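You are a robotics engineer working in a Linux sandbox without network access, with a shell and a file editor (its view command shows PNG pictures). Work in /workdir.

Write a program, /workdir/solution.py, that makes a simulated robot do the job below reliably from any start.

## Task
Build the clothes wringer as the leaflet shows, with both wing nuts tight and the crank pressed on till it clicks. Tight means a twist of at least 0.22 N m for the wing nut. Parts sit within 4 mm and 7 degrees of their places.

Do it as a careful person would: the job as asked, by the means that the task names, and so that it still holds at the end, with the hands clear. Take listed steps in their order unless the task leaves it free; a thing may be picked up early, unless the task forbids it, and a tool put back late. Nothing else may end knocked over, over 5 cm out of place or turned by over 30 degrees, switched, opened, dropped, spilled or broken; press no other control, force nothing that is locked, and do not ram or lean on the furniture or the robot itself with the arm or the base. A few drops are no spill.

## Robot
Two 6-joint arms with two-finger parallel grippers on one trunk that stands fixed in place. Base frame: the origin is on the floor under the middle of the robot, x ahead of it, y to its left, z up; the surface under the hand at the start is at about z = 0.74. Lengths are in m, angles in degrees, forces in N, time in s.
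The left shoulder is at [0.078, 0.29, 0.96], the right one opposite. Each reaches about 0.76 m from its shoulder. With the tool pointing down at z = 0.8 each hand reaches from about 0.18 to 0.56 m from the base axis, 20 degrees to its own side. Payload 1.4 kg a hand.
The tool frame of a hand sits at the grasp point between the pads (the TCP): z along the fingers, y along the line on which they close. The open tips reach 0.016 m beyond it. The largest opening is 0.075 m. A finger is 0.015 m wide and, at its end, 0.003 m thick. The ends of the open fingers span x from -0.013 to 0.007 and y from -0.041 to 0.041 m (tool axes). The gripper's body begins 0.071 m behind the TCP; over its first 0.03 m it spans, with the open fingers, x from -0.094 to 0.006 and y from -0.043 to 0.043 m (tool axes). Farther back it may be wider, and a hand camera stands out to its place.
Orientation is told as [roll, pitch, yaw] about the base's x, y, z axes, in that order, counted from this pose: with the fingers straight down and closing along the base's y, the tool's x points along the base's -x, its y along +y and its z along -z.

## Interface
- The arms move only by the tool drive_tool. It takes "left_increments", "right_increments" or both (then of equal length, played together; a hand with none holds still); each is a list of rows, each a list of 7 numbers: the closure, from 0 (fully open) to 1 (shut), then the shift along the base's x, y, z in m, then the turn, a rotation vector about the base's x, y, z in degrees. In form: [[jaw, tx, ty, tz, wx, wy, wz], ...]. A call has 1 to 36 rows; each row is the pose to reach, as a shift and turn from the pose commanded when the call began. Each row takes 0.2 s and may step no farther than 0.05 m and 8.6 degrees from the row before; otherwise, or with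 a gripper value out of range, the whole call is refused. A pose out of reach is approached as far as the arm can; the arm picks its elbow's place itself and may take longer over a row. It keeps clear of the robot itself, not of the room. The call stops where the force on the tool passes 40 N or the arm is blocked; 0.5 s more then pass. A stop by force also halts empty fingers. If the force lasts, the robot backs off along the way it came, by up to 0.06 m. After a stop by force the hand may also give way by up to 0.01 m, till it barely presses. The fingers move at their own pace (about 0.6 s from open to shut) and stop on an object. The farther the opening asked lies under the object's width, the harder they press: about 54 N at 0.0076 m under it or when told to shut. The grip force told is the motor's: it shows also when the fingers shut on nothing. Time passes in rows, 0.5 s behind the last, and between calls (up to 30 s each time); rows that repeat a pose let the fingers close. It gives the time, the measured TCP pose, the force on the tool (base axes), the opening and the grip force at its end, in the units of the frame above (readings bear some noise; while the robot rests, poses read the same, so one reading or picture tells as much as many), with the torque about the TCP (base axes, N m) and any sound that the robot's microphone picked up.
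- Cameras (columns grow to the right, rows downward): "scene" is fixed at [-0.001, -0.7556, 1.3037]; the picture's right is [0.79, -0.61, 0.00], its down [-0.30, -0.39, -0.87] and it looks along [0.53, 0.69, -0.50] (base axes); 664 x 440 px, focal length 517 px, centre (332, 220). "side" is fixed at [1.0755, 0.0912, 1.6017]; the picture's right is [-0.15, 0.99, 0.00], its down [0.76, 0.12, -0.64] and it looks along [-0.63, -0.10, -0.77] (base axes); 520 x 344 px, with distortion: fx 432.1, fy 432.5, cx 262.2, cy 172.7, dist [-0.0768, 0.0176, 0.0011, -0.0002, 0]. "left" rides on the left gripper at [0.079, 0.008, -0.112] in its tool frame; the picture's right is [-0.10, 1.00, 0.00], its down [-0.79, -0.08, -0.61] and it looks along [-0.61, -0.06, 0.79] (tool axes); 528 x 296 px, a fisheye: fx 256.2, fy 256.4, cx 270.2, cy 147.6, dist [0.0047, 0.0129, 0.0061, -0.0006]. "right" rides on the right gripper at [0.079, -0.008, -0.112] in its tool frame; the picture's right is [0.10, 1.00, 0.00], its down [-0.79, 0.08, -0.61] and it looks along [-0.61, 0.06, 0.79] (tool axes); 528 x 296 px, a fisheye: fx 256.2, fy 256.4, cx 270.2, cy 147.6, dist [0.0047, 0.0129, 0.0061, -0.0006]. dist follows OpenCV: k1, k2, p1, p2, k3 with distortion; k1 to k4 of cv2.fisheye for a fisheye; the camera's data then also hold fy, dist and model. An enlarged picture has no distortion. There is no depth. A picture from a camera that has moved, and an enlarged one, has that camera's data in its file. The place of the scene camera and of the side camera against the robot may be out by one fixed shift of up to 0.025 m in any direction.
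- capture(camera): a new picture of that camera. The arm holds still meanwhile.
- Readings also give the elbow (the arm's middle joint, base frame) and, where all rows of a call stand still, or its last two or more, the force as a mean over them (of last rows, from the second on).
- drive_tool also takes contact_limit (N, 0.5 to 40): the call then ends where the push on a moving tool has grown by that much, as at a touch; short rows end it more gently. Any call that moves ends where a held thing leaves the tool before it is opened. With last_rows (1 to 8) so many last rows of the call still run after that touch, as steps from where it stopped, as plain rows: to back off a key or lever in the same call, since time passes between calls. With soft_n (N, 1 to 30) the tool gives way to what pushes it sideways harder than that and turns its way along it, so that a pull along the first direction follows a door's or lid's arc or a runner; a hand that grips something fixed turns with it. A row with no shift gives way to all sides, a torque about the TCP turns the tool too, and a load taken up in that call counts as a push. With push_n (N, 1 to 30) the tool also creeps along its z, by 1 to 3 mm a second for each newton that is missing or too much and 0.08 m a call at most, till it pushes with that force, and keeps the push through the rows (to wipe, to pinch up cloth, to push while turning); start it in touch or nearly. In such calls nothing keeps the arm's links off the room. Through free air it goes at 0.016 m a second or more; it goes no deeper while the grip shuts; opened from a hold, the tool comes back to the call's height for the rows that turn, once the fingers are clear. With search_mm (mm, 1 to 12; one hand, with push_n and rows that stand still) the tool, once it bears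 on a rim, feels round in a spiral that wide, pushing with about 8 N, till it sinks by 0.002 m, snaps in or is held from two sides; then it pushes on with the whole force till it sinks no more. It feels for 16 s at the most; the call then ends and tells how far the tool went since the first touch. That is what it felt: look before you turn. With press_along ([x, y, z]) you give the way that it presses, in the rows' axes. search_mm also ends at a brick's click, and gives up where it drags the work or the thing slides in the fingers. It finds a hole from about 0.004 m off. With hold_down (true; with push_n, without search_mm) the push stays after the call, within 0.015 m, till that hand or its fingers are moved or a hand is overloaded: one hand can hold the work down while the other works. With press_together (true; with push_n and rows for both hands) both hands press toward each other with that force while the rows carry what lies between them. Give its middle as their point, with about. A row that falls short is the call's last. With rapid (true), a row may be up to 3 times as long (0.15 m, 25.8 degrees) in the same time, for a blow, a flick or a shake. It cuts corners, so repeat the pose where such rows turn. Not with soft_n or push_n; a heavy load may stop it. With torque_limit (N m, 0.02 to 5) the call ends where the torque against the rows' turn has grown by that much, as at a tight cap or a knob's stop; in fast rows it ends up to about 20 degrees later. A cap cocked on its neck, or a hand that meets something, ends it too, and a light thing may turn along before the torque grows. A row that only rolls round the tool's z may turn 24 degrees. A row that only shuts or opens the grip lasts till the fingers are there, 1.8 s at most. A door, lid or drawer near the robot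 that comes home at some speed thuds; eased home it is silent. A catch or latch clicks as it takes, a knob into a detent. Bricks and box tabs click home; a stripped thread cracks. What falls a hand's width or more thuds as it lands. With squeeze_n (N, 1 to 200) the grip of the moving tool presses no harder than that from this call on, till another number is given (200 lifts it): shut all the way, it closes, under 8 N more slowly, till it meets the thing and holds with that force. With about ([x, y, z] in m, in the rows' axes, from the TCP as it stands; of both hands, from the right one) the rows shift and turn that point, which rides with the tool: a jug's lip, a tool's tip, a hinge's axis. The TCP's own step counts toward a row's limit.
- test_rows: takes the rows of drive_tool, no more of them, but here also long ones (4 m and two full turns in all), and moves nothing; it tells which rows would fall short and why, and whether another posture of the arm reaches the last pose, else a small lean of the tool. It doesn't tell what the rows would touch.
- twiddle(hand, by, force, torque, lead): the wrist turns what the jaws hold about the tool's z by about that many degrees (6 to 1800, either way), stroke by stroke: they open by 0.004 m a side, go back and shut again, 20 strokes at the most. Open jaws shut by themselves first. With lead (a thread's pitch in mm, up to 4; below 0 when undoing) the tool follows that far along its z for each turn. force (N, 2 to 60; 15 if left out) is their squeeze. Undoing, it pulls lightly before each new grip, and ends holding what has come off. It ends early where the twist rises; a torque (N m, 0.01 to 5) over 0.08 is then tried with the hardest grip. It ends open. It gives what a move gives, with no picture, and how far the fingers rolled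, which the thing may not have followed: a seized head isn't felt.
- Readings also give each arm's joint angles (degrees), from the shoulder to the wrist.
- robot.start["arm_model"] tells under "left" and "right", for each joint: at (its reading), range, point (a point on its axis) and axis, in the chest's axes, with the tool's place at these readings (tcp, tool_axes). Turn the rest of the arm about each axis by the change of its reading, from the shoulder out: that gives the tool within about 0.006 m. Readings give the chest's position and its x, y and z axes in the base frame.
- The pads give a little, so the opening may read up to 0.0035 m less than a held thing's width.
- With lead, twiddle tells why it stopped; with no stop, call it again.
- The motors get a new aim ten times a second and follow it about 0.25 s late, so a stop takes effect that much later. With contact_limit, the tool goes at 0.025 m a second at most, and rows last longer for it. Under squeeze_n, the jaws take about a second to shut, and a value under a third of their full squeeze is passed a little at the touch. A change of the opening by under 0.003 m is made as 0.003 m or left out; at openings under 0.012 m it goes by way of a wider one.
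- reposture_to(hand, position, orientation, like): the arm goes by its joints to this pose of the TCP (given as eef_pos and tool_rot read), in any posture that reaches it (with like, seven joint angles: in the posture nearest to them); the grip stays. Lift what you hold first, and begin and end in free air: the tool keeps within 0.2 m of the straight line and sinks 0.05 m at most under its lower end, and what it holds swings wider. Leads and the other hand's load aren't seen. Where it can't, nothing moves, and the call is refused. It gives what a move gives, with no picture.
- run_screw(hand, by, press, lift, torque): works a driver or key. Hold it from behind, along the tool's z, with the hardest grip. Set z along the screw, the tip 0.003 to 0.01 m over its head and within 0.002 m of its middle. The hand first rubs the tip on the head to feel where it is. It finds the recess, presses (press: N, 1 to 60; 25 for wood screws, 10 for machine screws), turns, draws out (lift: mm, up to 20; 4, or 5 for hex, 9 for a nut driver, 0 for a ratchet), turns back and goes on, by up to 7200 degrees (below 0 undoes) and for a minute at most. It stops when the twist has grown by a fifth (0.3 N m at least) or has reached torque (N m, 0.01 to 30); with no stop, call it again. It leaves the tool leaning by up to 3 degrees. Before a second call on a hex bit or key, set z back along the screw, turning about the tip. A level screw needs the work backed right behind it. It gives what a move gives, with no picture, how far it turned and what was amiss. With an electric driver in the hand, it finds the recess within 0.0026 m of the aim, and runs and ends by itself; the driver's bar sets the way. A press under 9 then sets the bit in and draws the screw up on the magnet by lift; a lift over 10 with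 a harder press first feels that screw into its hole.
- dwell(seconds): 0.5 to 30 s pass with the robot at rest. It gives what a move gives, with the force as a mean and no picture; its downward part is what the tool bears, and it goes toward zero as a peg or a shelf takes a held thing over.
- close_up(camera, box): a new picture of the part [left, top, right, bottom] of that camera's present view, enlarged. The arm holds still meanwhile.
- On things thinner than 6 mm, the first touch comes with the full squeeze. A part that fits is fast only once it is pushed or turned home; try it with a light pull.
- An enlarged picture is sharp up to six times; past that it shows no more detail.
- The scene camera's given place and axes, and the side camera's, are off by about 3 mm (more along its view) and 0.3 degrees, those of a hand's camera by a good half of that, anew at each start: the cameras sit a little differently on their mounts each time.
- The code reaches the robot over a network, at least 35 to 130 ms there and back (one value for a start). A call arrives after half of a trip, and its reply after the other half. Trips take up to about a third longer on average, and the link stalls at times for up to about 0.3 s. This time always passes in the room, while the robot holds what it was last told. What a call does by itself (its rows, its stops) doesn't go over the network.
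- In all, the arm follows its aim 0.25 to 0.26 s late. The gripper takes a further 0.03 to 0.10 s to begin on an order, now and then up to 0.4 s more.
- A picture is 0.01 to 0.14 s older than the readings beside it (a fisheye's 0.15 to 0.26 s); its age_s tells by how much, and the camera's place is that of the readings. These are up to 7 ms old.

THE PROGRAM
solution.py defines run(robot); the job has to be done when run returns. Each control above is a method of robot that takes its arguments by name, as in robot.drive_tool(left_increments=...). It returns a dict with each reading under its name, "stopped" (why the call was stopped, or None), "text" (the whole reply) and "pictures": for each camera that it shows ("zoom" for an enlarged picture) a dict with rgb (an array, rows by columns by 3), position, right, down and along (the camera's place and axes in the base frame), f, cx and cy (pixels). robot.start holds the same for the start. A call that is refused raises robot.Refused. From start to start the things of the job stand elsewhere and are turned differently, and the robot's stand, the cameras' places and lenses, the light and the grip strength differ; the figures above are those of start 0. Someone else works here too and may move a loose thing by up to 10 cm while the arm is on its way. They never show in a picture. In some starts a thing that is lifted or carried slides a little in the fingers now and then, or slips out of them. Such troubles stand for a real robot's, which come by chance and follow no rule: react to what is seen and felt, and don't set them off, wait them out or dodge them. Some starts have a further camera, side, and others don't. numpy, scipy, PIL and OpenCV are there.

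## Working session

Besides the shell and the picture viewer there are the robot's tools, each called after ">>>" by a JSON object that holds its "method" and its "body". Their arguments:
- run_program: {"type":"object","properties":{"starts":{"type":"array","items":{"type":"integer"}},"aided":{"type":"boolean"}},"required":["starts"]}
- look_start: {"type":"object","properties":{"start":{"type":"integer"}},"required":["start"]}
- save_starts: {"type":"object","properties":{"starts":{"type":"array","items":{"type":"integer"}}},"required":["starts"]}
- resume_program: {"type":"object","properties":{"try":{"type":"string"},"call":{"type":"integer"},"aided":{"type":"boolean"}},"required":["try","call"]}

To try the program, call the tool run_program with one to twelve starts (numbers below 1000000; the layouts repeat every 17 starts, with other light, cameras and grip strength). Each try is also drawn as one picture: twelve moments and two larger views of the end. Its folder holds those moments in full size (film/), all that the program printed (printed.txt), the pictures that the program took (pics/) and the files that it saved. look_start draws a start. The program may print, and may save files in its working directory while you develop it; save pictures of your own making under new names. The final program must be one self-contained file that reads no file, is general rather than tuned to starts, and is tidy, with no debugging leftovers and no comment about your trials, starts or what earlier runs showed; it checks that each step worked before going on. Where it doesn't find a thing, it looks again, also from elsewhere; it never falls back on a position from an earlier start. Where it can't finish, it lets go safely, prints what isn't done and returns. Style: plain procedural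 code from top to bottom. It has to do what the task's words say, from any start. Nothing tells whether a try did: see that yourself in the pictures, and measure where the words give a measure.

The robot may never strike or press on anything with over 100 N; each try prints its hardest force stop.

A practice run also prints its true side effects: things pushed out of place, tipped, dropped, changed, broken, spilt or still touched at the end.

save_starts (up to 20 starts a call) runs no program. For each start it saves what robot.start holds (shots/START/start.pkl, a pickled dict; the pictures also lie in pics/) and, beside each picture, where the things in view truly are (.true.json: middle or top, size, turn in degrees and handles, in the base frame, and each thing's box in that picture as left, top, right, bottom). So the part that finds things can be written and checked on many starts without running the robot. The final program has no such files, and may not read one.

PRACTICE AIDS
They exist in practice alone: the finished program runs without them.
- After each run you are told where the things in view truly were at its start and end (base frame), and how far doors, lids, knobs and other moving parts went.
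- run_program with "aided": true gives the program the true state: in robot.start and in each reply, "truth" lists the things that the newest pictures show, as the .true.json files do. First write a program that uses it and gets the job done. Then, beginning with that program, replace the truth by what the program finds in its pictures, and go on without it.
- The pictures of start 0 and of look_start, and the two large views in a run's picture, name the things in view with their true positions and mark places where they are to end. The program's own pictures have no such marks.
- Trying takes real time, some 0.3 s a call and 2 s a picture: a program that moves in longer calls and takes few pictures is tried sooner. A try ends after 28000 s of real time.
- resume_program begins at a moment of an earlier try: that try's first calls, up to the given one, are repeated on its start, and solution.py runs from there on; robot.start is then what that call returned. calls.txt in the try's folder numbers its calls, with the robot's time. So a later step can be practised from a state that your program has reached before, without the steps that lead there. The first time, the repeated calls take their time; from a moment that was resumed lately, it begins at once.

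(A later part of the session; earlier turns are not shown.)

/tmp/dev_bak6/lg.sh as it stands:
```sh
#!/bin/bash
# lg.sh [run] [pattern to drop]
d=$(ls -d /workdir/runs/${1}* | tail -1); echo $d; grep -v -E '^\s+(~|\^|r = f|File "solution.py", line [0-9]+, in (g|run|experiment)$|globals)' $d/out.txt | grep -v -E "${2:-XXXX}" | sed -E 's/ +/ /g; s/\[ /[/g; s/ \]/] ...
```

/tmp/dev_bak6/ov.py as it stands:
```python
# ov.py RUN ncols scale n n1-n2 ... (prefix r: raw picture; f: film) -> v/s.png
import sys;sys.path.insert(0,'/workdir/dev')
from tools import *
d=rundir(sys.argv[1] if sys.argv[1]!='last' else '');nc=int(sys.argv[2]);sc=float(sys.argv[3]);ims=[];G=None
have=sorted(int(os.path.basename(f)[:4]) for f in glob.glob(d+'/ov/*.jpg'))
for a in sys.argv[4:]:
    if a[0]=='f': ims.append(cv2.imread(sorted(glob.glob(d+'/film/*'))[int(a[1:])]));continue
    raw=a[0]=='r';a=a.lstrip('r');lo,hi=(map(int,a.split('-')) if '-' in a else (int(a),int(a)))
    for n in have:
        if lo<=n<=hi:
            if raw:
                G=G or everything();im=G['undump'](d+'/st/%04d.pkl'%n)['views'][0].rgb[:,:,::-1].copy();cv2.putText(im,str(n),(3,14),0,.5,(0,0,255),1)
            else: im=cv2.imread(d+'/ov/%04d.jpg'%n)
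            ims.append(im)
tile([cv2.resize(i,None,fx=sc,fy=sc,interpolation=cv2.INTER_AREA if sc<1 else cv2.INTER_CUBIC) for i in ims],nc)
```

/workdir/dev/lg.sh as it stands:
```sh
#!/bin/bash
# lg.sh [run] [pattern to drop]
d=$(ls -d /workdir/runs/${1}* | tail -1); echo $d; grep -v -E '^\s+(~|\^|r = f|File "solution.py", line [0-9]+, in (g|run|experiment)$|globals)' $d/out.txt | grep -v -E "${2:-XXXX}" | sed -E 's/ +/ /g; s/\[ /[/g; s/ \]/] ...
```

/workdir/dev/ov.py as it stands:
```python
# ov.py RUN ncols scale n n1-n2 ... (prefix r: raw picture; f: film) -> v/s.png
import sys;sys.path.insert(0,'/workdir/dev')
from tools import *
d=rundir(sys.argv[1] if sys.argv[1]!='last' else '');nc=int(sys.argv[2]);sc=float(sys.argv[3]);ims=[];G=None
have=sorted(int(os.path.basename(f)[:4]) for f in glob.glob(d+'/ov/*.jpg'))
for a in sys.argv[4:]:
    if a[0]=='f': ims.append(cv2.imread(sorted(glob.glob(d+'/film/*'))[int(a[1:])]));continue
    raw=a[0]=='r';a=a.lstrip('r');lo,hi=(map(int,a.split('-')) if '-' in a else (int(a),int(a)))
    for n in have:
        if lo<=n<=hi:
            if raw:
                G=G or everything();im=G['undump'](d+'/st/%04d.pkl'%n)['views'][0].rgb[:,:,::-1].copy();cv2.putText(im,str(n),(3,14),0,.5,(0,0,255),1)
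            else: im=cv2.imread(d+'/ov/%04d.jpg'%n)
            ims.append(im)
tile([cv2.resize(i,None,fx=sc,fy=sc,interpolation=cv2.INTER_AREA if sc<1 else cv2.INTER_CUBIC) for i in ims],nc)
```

>>> {"method": "run_program", "body": {"starts": [44,45,46,47,48,49,50,51,52,53,56,60]}}

```text
start 44: the program ran to its end; ended at 2249 s after 1289 calls; force stops 0; side effects: none; picture: runs/046_start44/film.png
truly, at the start (base frame, m): wringer frame middle [0.505, 0.06, 0.843], turned -90.0 degrees; drip pan middle [0.505, -0.177, 0.759], turned 0.0 degrees; bottom bearing middle [0.38, 0.09, 0.758], turned -92.0 degrees; tall bearing middle [0.359, 0.203, 0.77], turned 135.0 degrees; pinned bearing middle [0.314, 0.025, 0.764], turned -118.0 degrees; coil spring middle [0.29, -0.023, 0.763], turned -60.0 degrees; feed board middle [0.445, 0.435, 0.761], turned 0.0 degrees; bottom bearing middle [0.283, 0.124, 0.757], turned -80.0 degrees; tall bearing middle [0.374, -0.086, 0.77], turned -92.0 degrees; pinned bearing middle [0.376, -0.028, 0.764], turned -92.0 degrees; coil spring middle [0.403, 0.007, 0.763], turned -94.0 degrees; feed board middle [0.445, -0.368, 0.761], turned 0.0 degrees; grey roller middle [0.443, 0.276, 0.77], turned -90.0 degrees; cream roller middle [0.445, 0.356, 0.77], turned -90.0 degrees; red bridge middle [0.445, -0.285, 0.762], turned 0.0 degrees; wing nut middle [0.314, 0.172, 0.758], turned -92.0 degrees
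truly, at the end (base frame, m): wringer frame middle [0.505, 0.06, 0.843], turned -90.0 degrees; drip pan middle [0.504, 0.059, 0.764], turned 90.0 degrees; bottom bearing middle [0.504, 0.186, 0.82], turned -90.0 degrees; tall bearing middle [0.505, -0.064, 0.853], turned 90.0 degrees; pinned bearing middle [0.505, -0.065, 0.891], turned -90.0 degrees; coil spring middle [0.506, 0.186, 0.909], turned -19.0 degrees; feed board middle [0.561, 0.061, 0.843], turned -90.0 degrees; bottom bearing middle [0.504, -0.064, 0.82], turned 90.0 degrees; tall bearing middle [0.505, 0.186, 0.853], turned -90.0 degrees; pinned bearing middle [0.505, 0.186, 0.891], turned -90.0 degrees; coil spring middle [0.505, -0.064, 0.909], turned -94.0 degrees; feed board middle [0.448, 0.06, 0.843], turned 90.0 degrees; grey roller middle [0.504, 0.049, 0.83], turned 0.0 degrees; cream roller middle [0.505, 0.06, 0.875], turned -180.0 degrees; red bridge middle [0.504, 0.059, 0.931], turned 90.0 degrees; wing nut middle [0.484, 0.185, 0.947], turned 1.0 degrees

start 45: the program ran to its end; ended at 668 s after 347 calls; force stops 0; side effects: wr mid0 is still touched; picture: runs/046_start45/film.png
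truly, at the start (base frame, m): wringer frame middle [0.555, -0.09, 0.843], turned -90.0 degrees; drip pan middle [0.555, -0.327, 0.759], turned 0.0 degrees; bottom bearing middle [0.315, -0.143, 0.754], turned -34.0 degrees; tall bearing middle [0.445, 0.021, 0.77], turned -176.0 degrees; pinned bearing middle [0.387, -0.042, 0.764], turned 132.0 degrees; coil spring middle [0.369, -0.117, 0.763], turned -2.0 degrees; feed board middle [0.495, 0.285, 0.761], turned 0.0 degrees; bottom bearing middle [0.446, -0.064, 0.758], turned 180.0 degrees; tall bearing middle [0.423, -0.236, 0.77], turned -90.0 degrees; pinned bearing middle [0.423, -0.178, 0.764], turned -90.0 degrees; coil spring middle [0.311, -0.04, 0.755], turned 75.0 degrees; feed board middle [0.495, -0.518, 0.761], turned 0.0 degrees; grey roller middle [0.493, 0.126, 0.77], turned -90.0 degrees; cream roller middle [0.495, 0.206, 0.77], turned -90.0 degrees; red bridge middle [0.495, -0.435, 0.762], turned 0.0 degrees; wing nut middle [0.354, 0.02, 0.758], turned -90.0 degrees
truly, at the end (base frame, m): wringer frame middle [0.553, -0.089, 0.843], turned -89.0 degrees; drip pan middle [0.554, -0.091, 0.766], turned 91.0 degrees; bottom bearing middle [0.699, 0.063, 0.754], turned 83.0 degrees; tall bearing middle [0.552, 0.036, 0.846], turned 88.0 degrees; pinned bearing middle [0.387, -0.042, 0.764], turned 132.0 degrees; coil spring middle [0.369, -0.117, 0.763], turned -2.0 degrees; feed board middle [0.495, 0.285, 0.761], turned 0.0 degrees; bottom bearing middle [0.554, -0.214, 0.821], turned 91.0 degrees; tall bearing middle [0.423, -0.236, 0.77], turned -90.0 degrees; pinned bearing middle [0.423, -0.178, 0.764], turned -90.0 degrees; coil spring middle [0.311, -0.04, 0.755], turned 75.0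 degrees; feed board middle [0.495, -0.518, 0.761], turned 0.0 degrees; grey roller middle [0.551, -0.102, 0.824], turned 7.0 degrees; cream roller middle [0.495, 0.206, 0.77], turned -90.0 degrees; red bridge middle [0.495, -0.435, 0.762], turned 0.0 degrees; wing nut middle [0.354, 0.02, 0.758], turned -90.0 degrees

start 46: the program ran to its end; ended at 1978 s after 1147 calls; force stops 0; side effects: none; picture: runs/046_start46/film.png
truly, at the start (base frame, m): wringer frame middle [0.505, -0.04, 0.843], turned -90.0 degrees; drip pan middle [0.505, -0.277, 0.759], turned 0.0 degrees; bottom bearing middle [0.394, -0.035, 0.758], turned 18.0 degrees; tall bearing middle [0.392, 0.1, 0.77], turned -10.0 degrees; pinned bearing middle [0.373, 0.048, 0.764], turned -90.0 degrees; coil spring middle [0.264, 0.049, 0.755], turned 128.0 degrees; feed board middle [0.445, 0.335, 0.761], turned 0.0 degrees; bottom bearing middle [0.308, -0.035, 0.758], turned -87.0 degrees; tall bearing middle [0.373, -0.186, 0.77], turned -90.0 degrees; pinned bearing middle [0.373, -0.128, 0.764], turned -90.0 degrees; coil spring middle [0.317, -0.096, 0.763], turned -33.0 degrees; feed board middle [0.445, -0.468, 0.761], turned 0.0 degrees; grey roller middle [0.443, 0.176, 0.77], turned -90.0 degrees; cream roller middle [0.445, 0.256, 0.77], turned -90.0 degrees; red bridge middle [0.445, -0.385, 0.762], turned 0.0 degrees; wing nut middle [0.328, 0.091, 0.756], turned -67.0 degrees
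truly, at the end (base frame, m): wringer frame middle [0.505, -0.04, 0.843], turned -90.0 degrees; drip pan middle [0.504, -0.041, 0.764], turned 90.0 degrees; bottom bearing middle [0.505, 0.086, 0.82], turned 90.0 degrees; tall bearing middle [0.505, -0.165, 0.853], turned -90.0 degrees; pinned bearing middle [0.505, 0.085, 0.891], turned -90.0 degrees; coil spring middle [0.506, 0.084, 0.909], turned -129.0 degrees; feed board middle [0.561, -0.041, 0.843], turned -90.0 degrees; bottom bearing middle [0.505, -0.165, 0.82], turned -90.0 degrees; tall bearing middle [0.505, 0.086, 0.853], turned -90.0 degrees; pinned bearing middle [0.504, -0.165, 0.891], turned -90.0 degrees; coil spring middle [0.504, -0.165, 0.909], turned -140.0 degrees; feed board middle [0.449, -0.039, 0.843], turned 90.0 degrees; grey roller middle [0.505, -0.051, 0.83], turned 0.0 degrees; cream roller middle [0.504, -0.039, 0.875], turned -180.0 degrees; red bridge middle [0.505, -0.039, 0.931], turned 90.0 degrees; wing nut middle [0.525, -0.165, 0.947], turned -141.0 degrees

start 47: the program ran to its end; ended at 2088 s after 1196 calls; force stops 0; side effects: none; picture: runs/046_start47/film.png
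truly, at the start (base frame, m): wringer frame middle [0.505, -0.04, 0.843], turned -90.0 degrees; drip pan middle [0.505, -0.277, 0.759], turned 0.0 degrees; bottom bearing middle [0.263, 0.042, 0.754], turned -122.0 degrees; tall bearing middle [0.373, 0.106, 0.77], turned -90.0 degrees; pinned bearing middle [0.368, -0.024, 0.764], turned 178.0 degrees; coil spring middle [0.325, -0.008, 0.763], turned 46.0 degrees; feed board middle [0.445, 0.335, 0.761], turned 0.0 degrees; bottom bearing middle [0.373, -0.07, 0.758], turned -90.0 degrees; tall bearing middle [0.297, -0.135, 0.77], turned 123.0 degrees; pinned bearing middle [0.373, -0.128, 0.764], turned -90.0 degrees; coil spring middle [0.314, 0.037, 0.763], turned 51.0 degrees; feed board middle [0.445, -0.468, 0.761], turned 0.0 degrees; grey roller middle [0.443, 0.176, 0.77], turned -90.0 degrees; cream roller middle [0.445, 0.256, 0.77], turned -90.0 degrees; red bridge middle [0.445, -0.385, 0.762], turned 0.0 degrees; wing nut middle [0.315, 0.09, 0.755], turned 54.0 degrees
truly, at the end (base frame, m): wringer frame middle [0.505, -0.04, 0.843], turned -90.0 degrees; drip pan middle [0.504, -0.04, 0.764], turned 90.0 degrees; bottom bearing middle [0.505, -0.165, 0.82], turned 90.0 degrees; tall bearing middle [0.505, 0.085, 0.853], turned -90.0 degrees; pinned bearing middle [0.506, 0.085, 0.891], turned -90.0 degrees; coil spring middle [0.506, 0.085, 0.909], turned 113.0 degrees; feed board middle [0.453, -0.039, 0.854], turned -90.0 degrees; bottom bearing middle [0.505, 0.085, 0.82], turned -90.0 degrees; tall bearing middle [0.505, -0.166, 0.853], turned 90.0 degrees; pinned bearing middle [0.504, -0.165, 0.891], turned -90.0 degrees; coil spring middle [0.504, -0.165, 0.909], turned -10.0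 degrees; feed board middle [0.561, -0.039, 0.843], turned 90.0 degrees; grey roller middle [0.505, -0.052, 0.83], turned 0.0 degrees; cream roller middle [0.505, -0.038, 0.875], turned 180.0 degrees; red bridge middle [0.505, -0.04, 0.931], turned 90.0 degrees; wing nut middle [0.525, -0.165, 0.947], turned 13.0 degrees

start 48: the program ran to its end; ended at 2005 s after 1136 calls; force stops 0; side effects: none; picture: runs/046_start48/film.png
truly, at the start (base frame, m): wringer frame middle [0.455, 0.11, 0.843], turned -90.0 degrees; drip pan middle [0.455, -0.127, 0.759], turned 0.0 degrees; bottom bearing middle [0.335, 0.124, 0.758], turned -33.0 degrees; tall bearing middle [0.323, 0.256, 0.77], turned -90.0 degrees; pinned bearing middle [0.323, 0.198, 0.764], turned -90.0 degrees; coil spring middle [0.22, 0.187, 0.755], turned -111.0 degrees; feed board middle [0.395, 0.485, 0.761], turned 0.0 degrees; bottom bearing middle [0.257, 0.147, 0.758], turned -178.0 degrees; tall bearing middle [0.323, -0.036, 0.77], turned -90.0 degrees; pinned bearing middle [0.331, 0.048, 0.764], turned 117.0 degrees; coil spring middle [0.247, 0.098, 0.763], turned 131.0 degrees; feed board middle [0.395, -0.318, 0.761], turned 0.0 degrees; grey roller middle [0.393, 0.326, 0.77], turned -90.0 degrees; cream roller middle [0.395, 0.406, 0.77], turned -90.0 degrees; red bridge middle [0.395, -0.235, 0.762], turned 0.0 degrees; wing nut middle [0.274, 0.256, 0.756], turned 110.0 degrees
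truly, at the end (base frame, m): wringer frame middle [0.455, 0.11, 0.843], turned -90.0 degrees; drip pan middle [0.455, 0.109, 0.764], turned -89.0 degrees; bottom bearing middle [0.455, -0.015, 0.82], turned -90.0 degrees; tall bearing middle [0.455, -0.016, 0.853], turned -90.0 degrees; pinned bearing middle [0.455, -0.015, 0.891], turned -90.0 degrees; coil spring middle [0.455, -0.014, 0.909], turned 114.0 degrees; feed board middle [0.511, 0.111, 0.843], turned -90.0 degrees; bottom bearing middle [0.455, 0.236, 0.82], turned -90.0 degrees; tall bearing middle [0.455, 0.236, 0.853], turned -90.0 degrees; pinned bearing middle [0.455, 0.235, 0.891], turned 90.0 degrees; coil spring middle [0.455, 0.235, 0.909], turned -138.0 degrees; feed board middle [0.398, 0.109, 0.843], turned 90.0 degrees; grey roller middle [0.455, 0.099, 0.83], turned 0.0 degrees; cream roller middle [0.455, 0.11, 0.875], turned -180.0 degrees; red bridge middle [0.456, 0.111, 0.931], turned 90.0 degrees; wing nut middle [0.475, -0.015, 0.947], turned 37.0 degrees

start 49: the program ran to its end; ended at 1900 s after 1120 calls; force stops 0; side effects: none; picture: runs/046_start49/film.png
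truly, at the start (base frame, m): wringer frame middle [0.505, -0.09, 0.843], turned -90.0 degrees; drip pan middle [0.505, -0.327, 0.759], turned 0.0 degrees; bottom bearing middle [0.373, -0.06, 0.758], turned -90.0 degrees; tall bearing middle [0.352, 0.061, 0.77], turned -173.0 degrees; pinned bearing middle [0.373, -0.002, 0.764], turned -90.0 degrees; coil spring middle [0.253, -0.024, 0.748], turned 88.0 degrees; feed board middle [0.445, 0.285, 0.761], turned 0.0 degrees; bottom bearing middle [0.342, -0.115, 0.758], turned -178.0 degrees; tall bearing middle [0.373, -0.236, 0.77], turned -90.0 degrees; pinned bearing middle [0.342, -0.179, 0.764], turned 14.0 degrees; coil spring middle [0.263, -0.116, 0.755], turned 68.0 degrees; feed board middle [0.445, -0.518, 0.761], turned 0.0 degrees; grey roller middle [0.443, 0.126, 0.77], turned -90.0 degrees; cream roller middle [0.445, 0.206, 0.77], turned -90.0 degrees; red bridge middle [0.445, -0.435, 0.762], turned 0.0 degrees; wing nut middle [0.304, 0.02, 0.758], turned -90.0 degrees
truly, at the end (base frame, m): wringer frame middle [0.505, -0.09, 0.843], turned -90.0 degrees; drip pan middle [0.505, -0.091, 0.764], turned 90.0 degrees; bottom bearing middle [0.505, 0.036, 0.82], turned -90.0 degrees; tall bearing middle [0.506, 0.036, 0.853], turned 90.0 degrees; pinned bearing middle [0.505, 0.035, 0.891], turned -90.0 degrees; coil spring middle [0.506, -0.214, 0.909], turned 70.0 degrees; feed board middle [0.448, -0.09, 0.843], turned -90.0 degrees; bottom bearing middle [0.505, -0.215, 0.82], turned 90.0 degrees; tall bearing middle [0.505, -0.215, 0.853], turned -90.0 degrees; pinned bearing middle [0.505, -0.214, 0.891], turned -90.0 degrees; coil spring middle [0.505, 0.035, 0.909], turned 145.0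 degrees; feed board middle [0.561, -0.089, 0.843], turned 90.0 degrees; grey roller middle [0.505, -0.101, 0.83], turned 0.0 degrees; cream roller middle [0.505, -0.089, 0.875], turned 180.0 degrees; red bridge middle [0.505, -0.091, 0.931], turned 90.0 degrees; wing nut middle [0.525, -0.215, 0.947], turned -156.0 degrees

start 50: the program ran to its end; ended at 2188 s after 1279 calls; force stops 0; side effects: none; picture: runs/046_start50/film.png
truly, at the start (base frame, m): wringer frame middle [0.555, 0.11, 0.843], turned -90.0 degrees; drip pan middle [0.556, -0.128, 0.759], turned -1.0 degrees; bottom bearing middle [0.315, 0.121, 0.75], turned -5.0 degrees; tall bearing middle [0.423, 0.256, 0.77], turned -90.0 degrees; pinned bearing middle [0.423, 0.198, 0.764], turned -90.0 degrees; coil spring middle [0.436, 0.162, 0.763], turned 179.0 degrees; feed board middle [0.495, 0.485, 0.761], turned 0.0 degrees; bottom bearing middle [0.423, 0.08, 0.758], turned -90.0 degrees; tall bearing middle [0.351, -0.004, 0.77], turned -109.0 degrees; pinned bearing middle [0.423, 0.022, 0.764], turned -90.0 degrees; coil spring middle [0.317, 0.159, 0.755], turned 97.0 degrees; feed board middle [0.491, -0.318, 0.761], turned -1.0 degrees; grey roller middle [0.493, 0.326, 0.77], turned -90.0 degrees; cream roller middle [0.495, 0.406, 0.77], turned -90.0 degrees; red bridge middle [0.493, -0.235, 0.762], turned -1.0 degrees; wing nut middle [0.354, 0.22, 0.758], turned -90.0 degrees
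truly, at the end (base frame, m): wringer frame middle [0.555, 0.11, 0.843], turned -90.0 degrees; drip pan middle [0.555, 0.109, 0.764], turned 90.0 degrees; bottom bearing middle [0.554, -0.015, 0.82], turned 90.0 degrees; tall bearing middle [0.555, -0.015, 0.853], turned -90.0 degrees; pinned bearing middle [0.556, 0.236, 0.891], turned -90.0 degrees; coil spring middle [0.556, 0.236, 0.909], turned -135.0 degrees; feed board middle [0.611, 0.109, 0.843], turned -90.0 degrees; bottom bearing middle [0.555, 0.236, 0.82], turned -90.0 degrees; tall bearing middle [0.556, 0.236, 0.853], turned -90.0 degrees; pinned bearing middle [0.555, -0.015, 0.891], turned -90.0 degrees; coil spring middle [0.554, -0.015, 0.909], turned 22.0 degrees; feed board middle [0.499, 0.111, 0.843], turned 90.0 degrees; grey roller middle [0.555, 0.099, 0.83], turned 0.0 degrees; cream roller middle [0.556, 0.113, 0.875], turned 180.0 degrees; red bridge middle [0.554, 0.111, 0.931], turned 90.0 degrees; wing nut middle [0.535, 0.235, 0.947], turned 8.0 degrees

start 51: the program ran to its end; ended at 1268 s after 720 calls; force stops 0; side effects: none; picture: runs/046_start51/film.png
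truly, at the start (base frame, m): wringer frame middle [0.555, 0.01, 0.843], turned -90.0 degrees; drip pan middle [0.555, -0.227, 0.759], turned 0.0 degrees; bottom bearing middle [0.428, 0.01, 0.758], turned 2.0 degrees; tall bearing middle [0.423, 0.156, 0.77], turned -90.0 degrees; pinned bearing middle [0.423, 0.098, 0.764], turned -90.0 degrees; coil spring middle [0.357, 0.084, 0.763], turned -55.0 degrees; feed board middle [0.495, 0.385, 0.761], turned 0.0 degrees; bottom bearing middle [0.334, 0.04, 0.758], turned -77.0 degrees; tall bearing middle [0.401, -0.138, 0.77], turned -56.0 degrees; pinned bearing middle [0.423, -0.078, 0.764], turned -90.0 degrees; coil spring middle [0.321, -0.039, 0.755], turned 87.0 degrees; feed board middle [0.495, -0.418, 0.761], turned 0.0 degrees; grey roller middle [0.493, 0.226, 0.77], turned -90.0 degrees; cream roller middle [0.495, 0.306, 0.77], turned -90.0 degrees; red bridge middle [0.537, -0.35, 0.762], turned -1.0 degrees; wing nut middle [0.36, 0.151, 0.756], turned -177.0 degrees
truly, at the end (base frame, m): wringer frame middle [0.555, 0.01, 0.843], turned -90.0 degrees; drip pan middle [0.554, 0.009, 0.764], turned 89.0 degrees; bottom bearing middle [0.554, 0.135, 0.82], turned 90.0 degrees; tall bearing middle [0.555, 0.135, 0.853], turned -90.0 degrees; pinned bearing middle [0.554, 0.136, 0.891], turned -90.0 degrees; coil spring middle [0.554, 0.136, 0.909], turned 22.0 degrees; feed board middle [0.495, 0.385, 0.761], turned 0.0 degrees; bottom bearing middle [0.555, -0.115, 0.82], turned -90.0 degrees; tall bearing middle [0.555, -0.115, 0.853], turned -90.0 degrees; pinned bearing middle [0.555, -0.115, 0.891], turned -90.0 degrees; coil spring middle [0.556, -0.114, 0.909], turned -2.0 degrees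; feed board middle [0.495, -0.418, 0.761], turned 0.0 degrees; grey roller middle [0.554, -0.002, 0.83], turned 0.0 degrees; cream roller middle [0.555, 0.01, 0.875], turned -180.0 degrees; red bridge middle [0.554, 0.011, 0.931], turned 90.0 degrees; wing nut middle [0.503, -0.212, 0.755], turned 151.0 degrees

start 52: the program ran to its end; ended at 1930 s after 1179 calls; force stops 0; side effects: none; picture: runs/046_start52/film.png
truly, at the start (base frame, m): wringer frame middle [0.555, -0.04, 0.843], turned -90.0 degrees; drip pan middle [0.557, -0.278, 0.759], turned 0.0 degrees; bottom bearing middle [0.393, 0.053, 0.758], turned 102.0 degrees; tall bearing middle [0.423, 0.106, 0.77], turned -90.0 degrees; pinned bearing middle [0.314, -0.076, 0.76], turned 96.0 degrees; coil spring middle [0.307, -0.026, 0.748], turned -90.0 degrees; feed board middle [0.495, 0.335, 0.761], turned 0.0 degrees; bottom bearing middle [0.444, -0.073, 0.758], turned -48.0 degrees; tall bearing middle [0.446, -0.184, 0.77], turned -27.0 degrees; pinned bearing middle [0.423, -0.128, 0.764], turned -90.0 degrees; coil spring middle [0.378, -0.003, 0.763], turned 145.0 degrees; feed board middle [0.497, -0.469, 0.761], turned 0.0 degrees; grey roller middle [0.493, 0.176, 0.77], turned -90.0 degrees; cream roller middle [0.495, 0.256, 0.77], turned -90.0 degrees; red bridge middle [0.497, -0.386, 0.762], turned 0.0 degrees; wing nut middle [0.323, 0.066, 0.748], turned 46.0 degrees
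truly, at the end (base frame, m): wringer frame middle [0.555, -0.04, 0.843], turned -90.0 degrees; drip pan middle [0.554, -0.04, 0.764], turned 89.0 degrees; bottom bearing middle [0.555, 0.086, 0.82], turned 90.0 degrees; tall bearing middle [0.555, 0.086, 0.853], turned -90.0 degrees; pinned bearing middle [0.555, -0.164, 0.891], turned -90.0 degrees; coil spring middle [0.556, -0.164, 0.909], turned -66.0 degrees; feed board middle [0.498, -0.04, 0.843], turned -90.0 degrees; bottom bearing middle [0.555, -0.164, 0.82], turned -90.0 degrees; tall bearing middle [0.555, -0.165, 0.853], turned -90.0 degrees; pinned bearing middle [0.555, 0.085, 0.891], turned -90.0 degrees; coil spring middle [0.556, 0.084, 0.909], turned -169.0 degrees; feed board middle [0.611, -0.039, 0.843], turned 90.0 degrees; grey roller middle [0.554, -0.051, 0.83], turned 0.0 degrees; cream roller middle [0.555, -0.04, 0.875], turned -180.0 degrees; red bridge middle [0.555, -0.039, 0.931], turned 90.0 degrees; wing nut middle [0.576, -0.165, 0.947], turned 35.0 degrees

start 53: the program ran to its end; ended at 2113 s after 1177 calls; force stops 0; side effects: none; picture: runs/046_start53/film.png
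truly, at the start (base frame, m): wringer frame middle [0.605, 0.06, 0.843], turned -90.0 degrees; drip pan middle [0.605, -0.177, 0.759], turned 0.0 degrees; bottom bearing middle [0.486, 0.042, 0.758], turned 123.0 degrees; tall bearing middle [0.492, 0.174, 0.77], turned 5.0 degrees; pinned bearing middle [0.383, -0.029, 0.764], turned 163.0 degrees; coil spring middle [0.385, 0.031, 0.763], turned 145.0 degrees; feed board middle [0.545, 0.435, 0.761], turned 0.0 degrees; bottom bearing middle [0.367, 0.08, 0.755], turned -157.0 degrees; tall bearing middle [0.473, -0.086, 0.77], turned -90.0 degrees; pinned bearing middle [0.473, -0.028, 0.764], turned -90.0 degrees; coil spring middle [0.427, 0.026, 0.763], turned 105.0 degrees; feed board middle [0.545, -0.368, 0.761], turned 0.0 degrees; grey roller middle [0.543, 0.276, 0.77], turned -90.0 degrees; cream roller middle [0.545, 0.356, 0.77], turned -90.0 degrees; red bridge middle [0.545, -0.285, 0.762], turned 0.0 degrees; wing nut middle [0.421, 0.163, 0.756], turned 138.0 degrees
truly, at the end (base frame, m): wringer frame middle [0.605, 0.06, 0.843], turned -90.0 degrees; drip pan middle [0.604, 0.06, 0.764], turned 90.0 degrees; bottom bearing middle [0.605, -0.065, 0.82], turned 90.0 degrees; tall bearing middle [0.605, -0.065, 0.853], turned -90.0 degrees; pinned bearing middle [0.605, 0.185, 0.891], turned -90.0 degrees; coil spring middle [0.606, 0.185, 0.909], turned -142.0 degrees; feed board middle [0.548, 0.06, 0.843], turned -90.0 degrees; bottom bearing middle [0.605, 0.185, 0.82], turned -90.0 degrees; tall bearing middle [0.605, 0.185, 0.853], turned -90.0 degrees; pinned bearing middle [0.604, -0.065, 0.891], turned -90.0 degrees; coil spring middle [0.605, -0.064, 0.909], turned 67.0 degrees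; feed board middle [0.661, 0.061, 0.843], turned 90.0 degrees; grey roller middle [0.604, 0.049, 0.83], turned 0.0 degrees; cream roller middle [0.604, 0.06, 0.875], turned -180.0 degrees; red bridge middle [0.604, 0.061, 0.931], turned 90.0 degrees; wing nut middle [0.584, 0.185, 0.947], turned -163.0 degrees

start 56: the program ran to its end; ended at 2089 s after 1249 calls; force stops 0; side effects: none; picture: runs/046_start56/film.png
truly, at the start (base frame, m): wringer frame middle [0.455, 0.01, 0.843], turned -90.0 degrees; drip pan middle [0.455, -0.227, 0.759], turned 0.0 degrees; bottom bearing middle [0.343, 0.033, 0.758], turned 13.0 degrees; tall bearing middle [0.323, 0.156, 0.77], turned -90.0 degrees; pinned bearing middle [0.3, 0.093, 0.764], turned -69.0 degrees; coil spring middle [0.291, -0.036, 0.763], turned 52.0 degrees; feed board middle [0.395, 0.385, 0.761], turned 0.0 degrees; bottom bearing middle [0.215, 0.046, 0.754], turned 21.0 degrees; tall bearing middle [0.347, -0.111, 0.77], turned -178.0 degrees; pinned bearing middle [0.227, -0.042, 0.761], turned 108.0 degrees; coil spring middle [0.301, 0.012, 0.763], turned -155.0 degrees; feed board middle [0.395, -0.418, 0.761], turned 0.0 degrees; grey roller middle [0.393, 0.226, 0.77], turned -90.0 degrees; cream roller middle [0.395, 0.306, 0.77], turned -90.0 degrees; red bridge middle [0.395, -0.335, 0.762], turned 0.0 degrees; wing nut middle [0.251, 0.147, 0.755], turned 172.0 degrees
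truly, at the end (base frame, m): wringer frame middle [0.454, 0.01, 0.843], turned -90.0 degrees; drip pan middle [0.455, 0.009, 0.764], turned 90.0 degrees; bottom bearing middle [0.454, 0.135, 0.82], turned 90.0 degrees; tall bearing middle [0.455, -0.115, 0.853], turned -90.0 degrees; pinned bearing middle [0.455, 0.135, 0.891], turned -90.0 degrees; coil spring middle [0.453, -0.115, 0.909], turned -8.0 degrees; feed board middle [0.51, 0.009, 0.843], turned -90.0 degrees; bottom bearing middle [0.454, -0.115, 0.82], turned -90.0 degrees; tall bearing middle [0.455, 0.135, 0.853], turned -90.0 degrees; pinned bearing middle [0.454, -0.115, 0.891], turned -90.0 degrees; coil spring middle [0.455, 0.136, 0.909], turned -95.0 degrees; feed board middle [0.398, 0.01, 0.843], turned 90.0 degrees; grey roller middle [0.454, -0.001, 0.83], turned 0.0 degrees; cream roller middle [0.454, 0.008, 0.875], turned -180.0 degrees; red bridge middle [0.454, 0.009, 0.931], turned 90.0 degrees; wing nut middle [0.475, -0.115, 0.947], turned -147.0 degrees

start 60: the program ran to its end; ended at 1733 s after 1025 calls; force stops 0; side effects: wr apron1 is still touched; picture: runs/046_start60/film.png
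truly, at the start (base frame, m): wringer frame middle [0.455, -0.04, 0.843], turned -90.0 degrees; drip pan middle [0.455, -0.277, 0.759], turned 0.0 degrees; bottom bearing middle [0.231, -0.035, 0.758], turned -66.0 degrees; tall bearing middle [0.323, 0.106, 0.77], turned -90.0 degrees; pinned bearing middle [0.323, 0.048, 0.764], turned -90.0 degrees; coil spring middle [0.205, 0.015, 0.748], turned -90.0 degrees; feed board middle [0.395, 0.335, 0.761], turned 0.0 degrees; bottom bearing middle [0.358, -0.071, 0.755], turned 0.0 degrees; tall bearing middle [0.323, -0.186, 0.77], turned -90.0 degrees; pinned bearing middle [0.351, -0.128, 0.761], turned 97.0 degrees; coil spring middle [0.245, -0.114, 0.763], turned -72.0 degrees; feed board middle [0.395, -0.468, 0.761], turned 0.0 degrees; grey roller middle [0.393, 0.176, 0.77], turned -90.0 degrees; cream roller middle [0.395, 0.256, 0.77], turned -90.0 degrees; red bridge middle [0.368, -0.377, 0.762], turned 3.0 degrees; wing nut middle [0.255, 0.108, 0.756], turned -54.0 degrees
truly, at the end (base frame, m): wringer frame middle [0.454, -0.04, 0.843], turned -90.0 degrees; drip pan middle [0.454, -0.039, 0.764], turned 89.0 degrees; bottom bearing middle [0.455, 0.085, 0.82], turned 90.0 degrees; tall bearing middle [0.455, 0.085, 0.853], turned -90.0 degrees; pinned bearing middle [0.455, -0.165, 0.891], turned -90.0 degrees; coil spring middle [0.455, -0.165, 0.909], turned -67.0 degrees; feed board middle [0.395, 0.335, 0.761], turned 0.0 degrees; bottom bearing middle [0.455, -0.165, 0.82], turned 90.0 degrees; tall bearing middle [0.455, -0.165, 0.853], turned -90.0 degrees; pinned bearing middle [0.454, 0.085, 0.891], turned 90.0 degrees; coil spring middle [0.453, 0.085, 0.909], turned 21.0 degrees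; feed board middle [0.566, 0.027, 0.85], turned 129.0 degrees; grey roller middle [0.455, -0.055, 0.83], turned 0.0 degrees; cream roller middle [0.455, -0.04, 0.875], turned -180.0 degrees; red bridge middle [0.454, -0.039, 0.931], turned 90.0 degrees; wing nut middle [0.434, 0.085, 0.947], turned 159.0 degrees
```

```bash
cd /workdir; for r in 44 45 46 47 48 49 50 51 52 53 56 60; do echo "== $r"; grep -E "^[a-zA-Z]|END|heard" runs/046_start$r/out.txt | uniq -c | cut -c1-170 | head -16; done
```

```text
== 44
      1 spring: the spring is not where it was
      1 bridge: the bridge sits amiss
      1 bridge: the right arm fell short of its goal
      1 [1280 2230s] SOUND heard: snap
      1 The wringer is built.
      1 [1289 2249s] END wall 4517 cpu 574
== 45
      1 grey roller: the grey roller sits amiss
      1 [215 403s] SOUND heard: thud, thud
      1 tall bearing: the tall bearing sits amiss
      1 tall bearing: the left arm fell short of its goal
      1 tall bearing: no clear way for the left arm
      1 tall bearing: there is no place to lay the tall bearing down
      2 tall bearing: no clear way for the left arm
      1 tall bearing: there is no place to lay the tall bearing down
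      1 tall bearing: no clear way for the left arm
      1 Giving up: the tall bearing could not be fitted
      1 The left hand is not clear: there is no place to lay the tall bearing down
      1 Not done: tall bearing, tall bearing, cream roller, pinned bearing, pinned bearing, spring, spring, bridge, wing nut, wing nut, feed board, feed board, crank
      1 [347 668s] END wall 1675 cpu 274
== 46
      1 crank: no clear way for the left arm
      1 crank: the frame was not found again
      1 [1138 1957s] SOUND heard: snap
      1 The wringer is built.
      1 [1147 1978s] END wall 3916 cpu 494
== 47
      1 bridge: the bridge sits amiss
      1 bridge: the left arm fell short of its goal
      1 wing nut: the wing nut is not where it was
      1 wing nut: the wing nut is not tight
      1 feed board: the feed board sits amiss
      7 feed board: the frame was not found again
      1 Giving up: the feed board could not be fitted
      1 Not done: feed board, crank
      1 [1196 2088s] END wall 3924 cpu 535
== 48
      1 wing nut: the wing nut is not tight
      1 feed board: the feed board sits amiss
      1 crank: no clear way for the left arm
      1 [1128 1988s] SOUND heard: snap
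      1 The wringer is built.
      1 [1136 2005s] END wall 3844 cpu 502
== 49
      1 drip pan: the right arm was stopped: stopped in row 4 (right hand): the held thing left the tool; the commanded pose is now the measured one
      1 drip pan: the drip pan has slipped out of the fingers
      1 bridge: the bridge is not where it was
      1 feed board: the right arm was stopped: a pose was out of reach
      1 [1112 1883s] SOUND heard: snap
      1 The wringer is built.
      1 [1120 1900s] END wall 3856 cpu 444
== 50
      1 [165 291s] SOUND heard: thud
      1 wing nut: the wing nut is not tight
      1 feed board: the feed board is not where it was
      1 feed board: the left arm was stopped: stopped in row 6 (left hand): the held thing left the tool; the commanded pose is now the measured one
      1 feed board: the feed board has slipped out of the fingers
      1 [1271 2170s] SOUND heard: snap
      1 The wringer is built.
      1 [1279 2188s] END wall 4273 cpu 491
== 51
      1 wing nut: the wing nut is not where it was
      7 wing nut: no grip on the wing nut is in reach
      1 Giving up: the wing nut could not be fitted
      1 Not done: wing nut, feed board, feed board, crank
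      1 [720 1268s] END wall 2731 cpu 339
== 52
      1 [1170 1912s] SOUND heard: snap
      1 The wringer is built.
      1 [1179 1930s] END wall 3888 cpu 450
== 53
      1 wing nut: the wing nut is not tight
      1 crank: the crank is not where it was
      1 [1169 2094s] SOUND heard: snap
      1 The wringer is built.
      1 [1177 2113s] END wall 4264 cpu 473
== 56
      1 bottom bearing: the right arm was stopped: stopped in row 6 (right hand): the held thing left the tool; the commanded pose is now the measured one
      1 bottom bearing: the bottom bearing has slipped out of the fingers
      1 feed board: the feed board does not go in
      1 [1093 1860s] SOUND heard: thud
      1 feed board: the left arm was stopped: stopped in row 5 (left hand): the held thing left the tool; the commanded pose is now the measured one
      1 feed board: the feed board has slipped out of the fingers
      1 [1240 2072s] SOUND heard: snap
      1 The wringer is built.
      1 [1249 2089s] END wall 4072 cpu 480
== 60
      1 wing nut: the wing nut is not tight
      8 feed board: the left arm was stopped: a pose was out of reach
      1 Giving up: the feed board could not be fitted
      1 The left hand is not clear: the left arm was stopped: a pose was out of reach
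      1 Not done: feed board, feed board, crank
      1 [1025 1733s] END wall 3818 cpu 444
```

View /workdir/runs/046_start52/film.png

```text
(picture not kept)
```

```bash
cd /workdir
cp -r src /workdir/dev/src_046; ls runs/046_start52; dev/lg.sh 046_start45 " fit | settle " | awk -F'[][ ]' '$2>=85 && $2<=240' | cut -c1-170
```

```text
calls.txt
film
film.png
out.txt
ov
pics
printed.txt
sag.txt
solution.py
st
[85 178s] took 26.0 [-0.7 -0. 0.5] [0. 0.2 0.]
[87 180s] INSERT l bottom bearing [0. 126. 70.] h47 tilt43 yaw4
[91 188s] M l L133 [0.5 122.2 204.9] [-0.1 -0.3 -0.3] v [0.8] F [3. -2. 1.]
[92 195s] post r True [-208.9 -64.8 261.2]
[93 195s] M r L133 [0.9 122.6 204.9] [-0.1 -0.4 -0.3] v [0.7] F [3. -2. 1.]
[94 195s] M r L133 [0.8 122.7 205.] [-0.1 -0.4 -0.3] v [0.7] F [3. -2. 1.]
[97 198s] M rl L119 [-0.2 124.9 193.6] [-0.4 -0.3 -0.2] v [0.4] F [-0. 0. 1.]
[100 201s] M rl L119 [0.4 126.6 187.5] [0.2 0. 0.2] v [0.4] F [0. -0. 1.]
[103 204s] M rl L119 [0.4 125.8 189.1] [-0.1 -0. 0.1] v [0.4] F [0. -2. 1.]
[106 207s] M rl L105 [0.1 126.3 176.1] [-0.2 0.1 0.2] v [0.4] F [0. -0. 1.]
[113 215s] M rl L0 [0.7 125.8 69.4] [0.1 0.1 -0.2] v [0.6] F 
[113 215s] sits True [[0.7, -0.2, -0.6]]
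[113 215s] ended at [0.7 125.8 69.4] [0.15 -0.17 179.77]
[113 215s] == CK bottom bearing wall 774 cpu 124
[114 221s] TAKE r bottom bearing [-109.6 27.8 15.1] w27 tilt30 yaw92 [-11. 0. 18.]
[123 234s] took 26.2 [0. 0. -1.1] [0. -0.1 0.]
[125 236s] INSERT r bottom bearing [0. -126. 70.] h47 tilt31 yaw3
[128 242s] M r L133 [0.8 -124.9 205.9] [0.6 -0.9 0.3] v [0.7] F [-0. 1. 1.]
[129 249s] post l True [-237.9 30.2 264.5]
[130 249s] M l L133 [0.1 -125.4 205.5] [0.5 -0.8 0.3] v [0.7] F [1. 0. 1.]
[131 249s] M l L133 [0. -125.4 205.8] [0.5 -0.8 0.4] v [0.7] F [1. 0. 1.]
[134 252s] M lr L119 [0.8 -126.4 190.1] [0.1 0.3 -0.2] v [0.5] F [3. 1. 0.]
[137 256s] M lr L105 [0.1 -126.3 175.5] [0.1 0.4 -0.1] v [0.5] F [3. 0. 0.]
[144 264s] M lr L0 [-0.1 -125.3 69.5] [1.1 -0.1 0.1] v [0.6] F 
[144 264s] sits True [[-0.1, 0.7, -0.5]]
[144 264s] ended at [-0.1 -125.3 69.5] [1.08 -0.08 0.09]
[144 264s] == CK bottom bearing wall 847 cpu 135
[145 271s] TAKE l grey roller [-61.1 216.9 29.3] w44 tilt15 yaw-87 [1. -20. -3.9]
[154 283s] took 43.1 [0.6 -0.4 -2.1] [-0.2 0. -0.1]
[156 285s] INSERT l grey roller [0. 0. 89.2] h1 tilt75 yaw3
[160 294s] M l L126 [1.2 -4.2 222.1] [0.3 0.8 0.8] v [1.7 1.4] F [-2. 3. -5.]
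[161 300s] post r True [-204.1 -189.1 374.3]
[162 300s] M r L126 [1.5 -3.3 222.4] [0.1 0.8 0.1] v [1.1 0.7] F [-2. 3. -5.]
[163 300s] M r L126 [1.6 -3.5 222.5] [0.2 0.8 -0.] v [1. 0.4] F [-2. 3. -5.]
[166 303s] M rl L112 [1.4 -1.3 206.9] [-0.5 -0. -0.5] v [0.8 0.4] F [-1. 0. -3.]
[170 308s] M rl L98 [1.4 -0.9 186.6] [-0.5 -0.1 0.1] v [0.5 0.4] F [-0. -1. -4.]
[177 315s] M rl L26 [1.1 -0.2 112.2] [-0.4 0.2 -0.8] v [0.4 0.4] F [-3. 3. -2.]
[185 326s] M rl L0 [0.9 3.3 71.8] [2.5 -0. 0.8] v [0.3 0.6] F 
[185 326s] sits False [[-0.8, 3.1, -12.0], [2.7, 3.4, -22.8]]
[187 338s] post l True [-277.7 12.1 244.3]
[190 338s] M l L0 [-2.5 2.5 75.] [-0.2 1.4 -1.] v [0.5 0.4] F 
[190 338s] sits False [[-0.2, 2.4, -14.6], [-4.8, 2.5, -13.8]]
[191 345s] post l True [-232.3 150.8 249.9]
[193 345s] M l L0 [-2.4 2.8 81.8] [-3. -0.8 -1.6] v [0.5 1.] F 
[193 345s] sits False [[1.1, 2.6, -13.9], [-5.9, 3.0, -0.9]]
[195 356s] post r True [-202.4 -45.3 331.9]
[198 356s] M r L0 [-4.1 3.4 76.9] [-0.5 -0.2 -0.9] v [2.6 0.8] F 
[198 356s] sits False [[-2.1, 3.4, -13.4], [-6.1, 3.4, -11.1]]
[198 356s] RECOVER
[203 379s] TAKE r grey roller [-2.2 -11. 75.4] w44 tilt60 yaw1 [0. -20. -4.]
[212 391s] took 43.4 [-0. -0.3 1.1] [-0.4 0. 0.]
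[214 394s] INSERT r grey roller [0. 0. 89.2] h1 tilt30 yaw2
[215 403s] SOUND heard: thud, thud
[217 403s] M r NOFRAME L126 [1.1 -2.1 226.] [0.4 -1.1 -0.] v [2.4 1.8] F [-4. -2. -6.]
[218 409s] post l True [-144. 279.5 280.]
[219 409s] M l L126 [1. -2.9 225.] [-0.7 -1.1 -0.4] v [1. 1.4] F [-4. -2. -6.]
[221 409s] M l L126 [-4.4 -7.7 224.1] [0.5 -1.3 3.1] v [1.1 1.1] F [-4. -2. -6.]
[224 414s] M lr L112 [6.8 7. 205.2] [-0.3 -0.7 -3.5] v [0.5 0.5] F [6. 4. -3.]
[227 417s] M lr L112 [0.7 -0. 201.] [-0.2 0.1 -0.1] v [0.5 0.5] F [4. 2. -4.]
[230 421s] M lr L98 [0.7 0.4 189.2] [-0.1 -0.1 -0.1] v [0.4 0.5] F [5. 3. -4.]
[233 423s] M lr L98 [0.7 0.5 187.7] [-0.1 -0.2 -0.1] v [0.4 0.5] F [2. 2. -4.]
[239 431s] M lr L26 [0.2 0. 119.8] [0.4 -0.3 0.] v [0.4 0.6] F [0. 0. -3.]
```

```bash
cd /workdir; sed -n '174,186p' runs/046_start45/calls.txt | cut -c1-260; python3 dev/ov.py 046_start45 3 0.8 175-195; ls runs/046_start45/film; ls runs/046_start45/ov | awk -F. '$1>=175 && $1<=195' | tr '\n' ' '
```

```text
174 315.3 s drive_tool
175 315.3 s close_up
176 315.8 s close_up
177 316.2 s close_up
178 317.8 s drive_tool
179 318.9 s drive_tool
180 322.9 s drive_tool
181 323.9 s drive_tool
182 326.1 s drive_tool
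183 326.2 s close_up
184 326.8 s close_up
185 327.4 s close_up
186 330.7 s drive_tool
00_0s.png
01_28s.png
02_83s.png
03_114s.png
04_144s.png
05_188s.png
06_234s.png
07_294s.png
08_370s.png
09_457s.png
10_569s.png
11_668s.png
0175.jpg 0176.jpg 0177.jpg 0183.jpg 0184.jpg 0185.jpg 0188.jpg 0189.jpg 0190.jpg 0192.jpg 0193.jpg 
```

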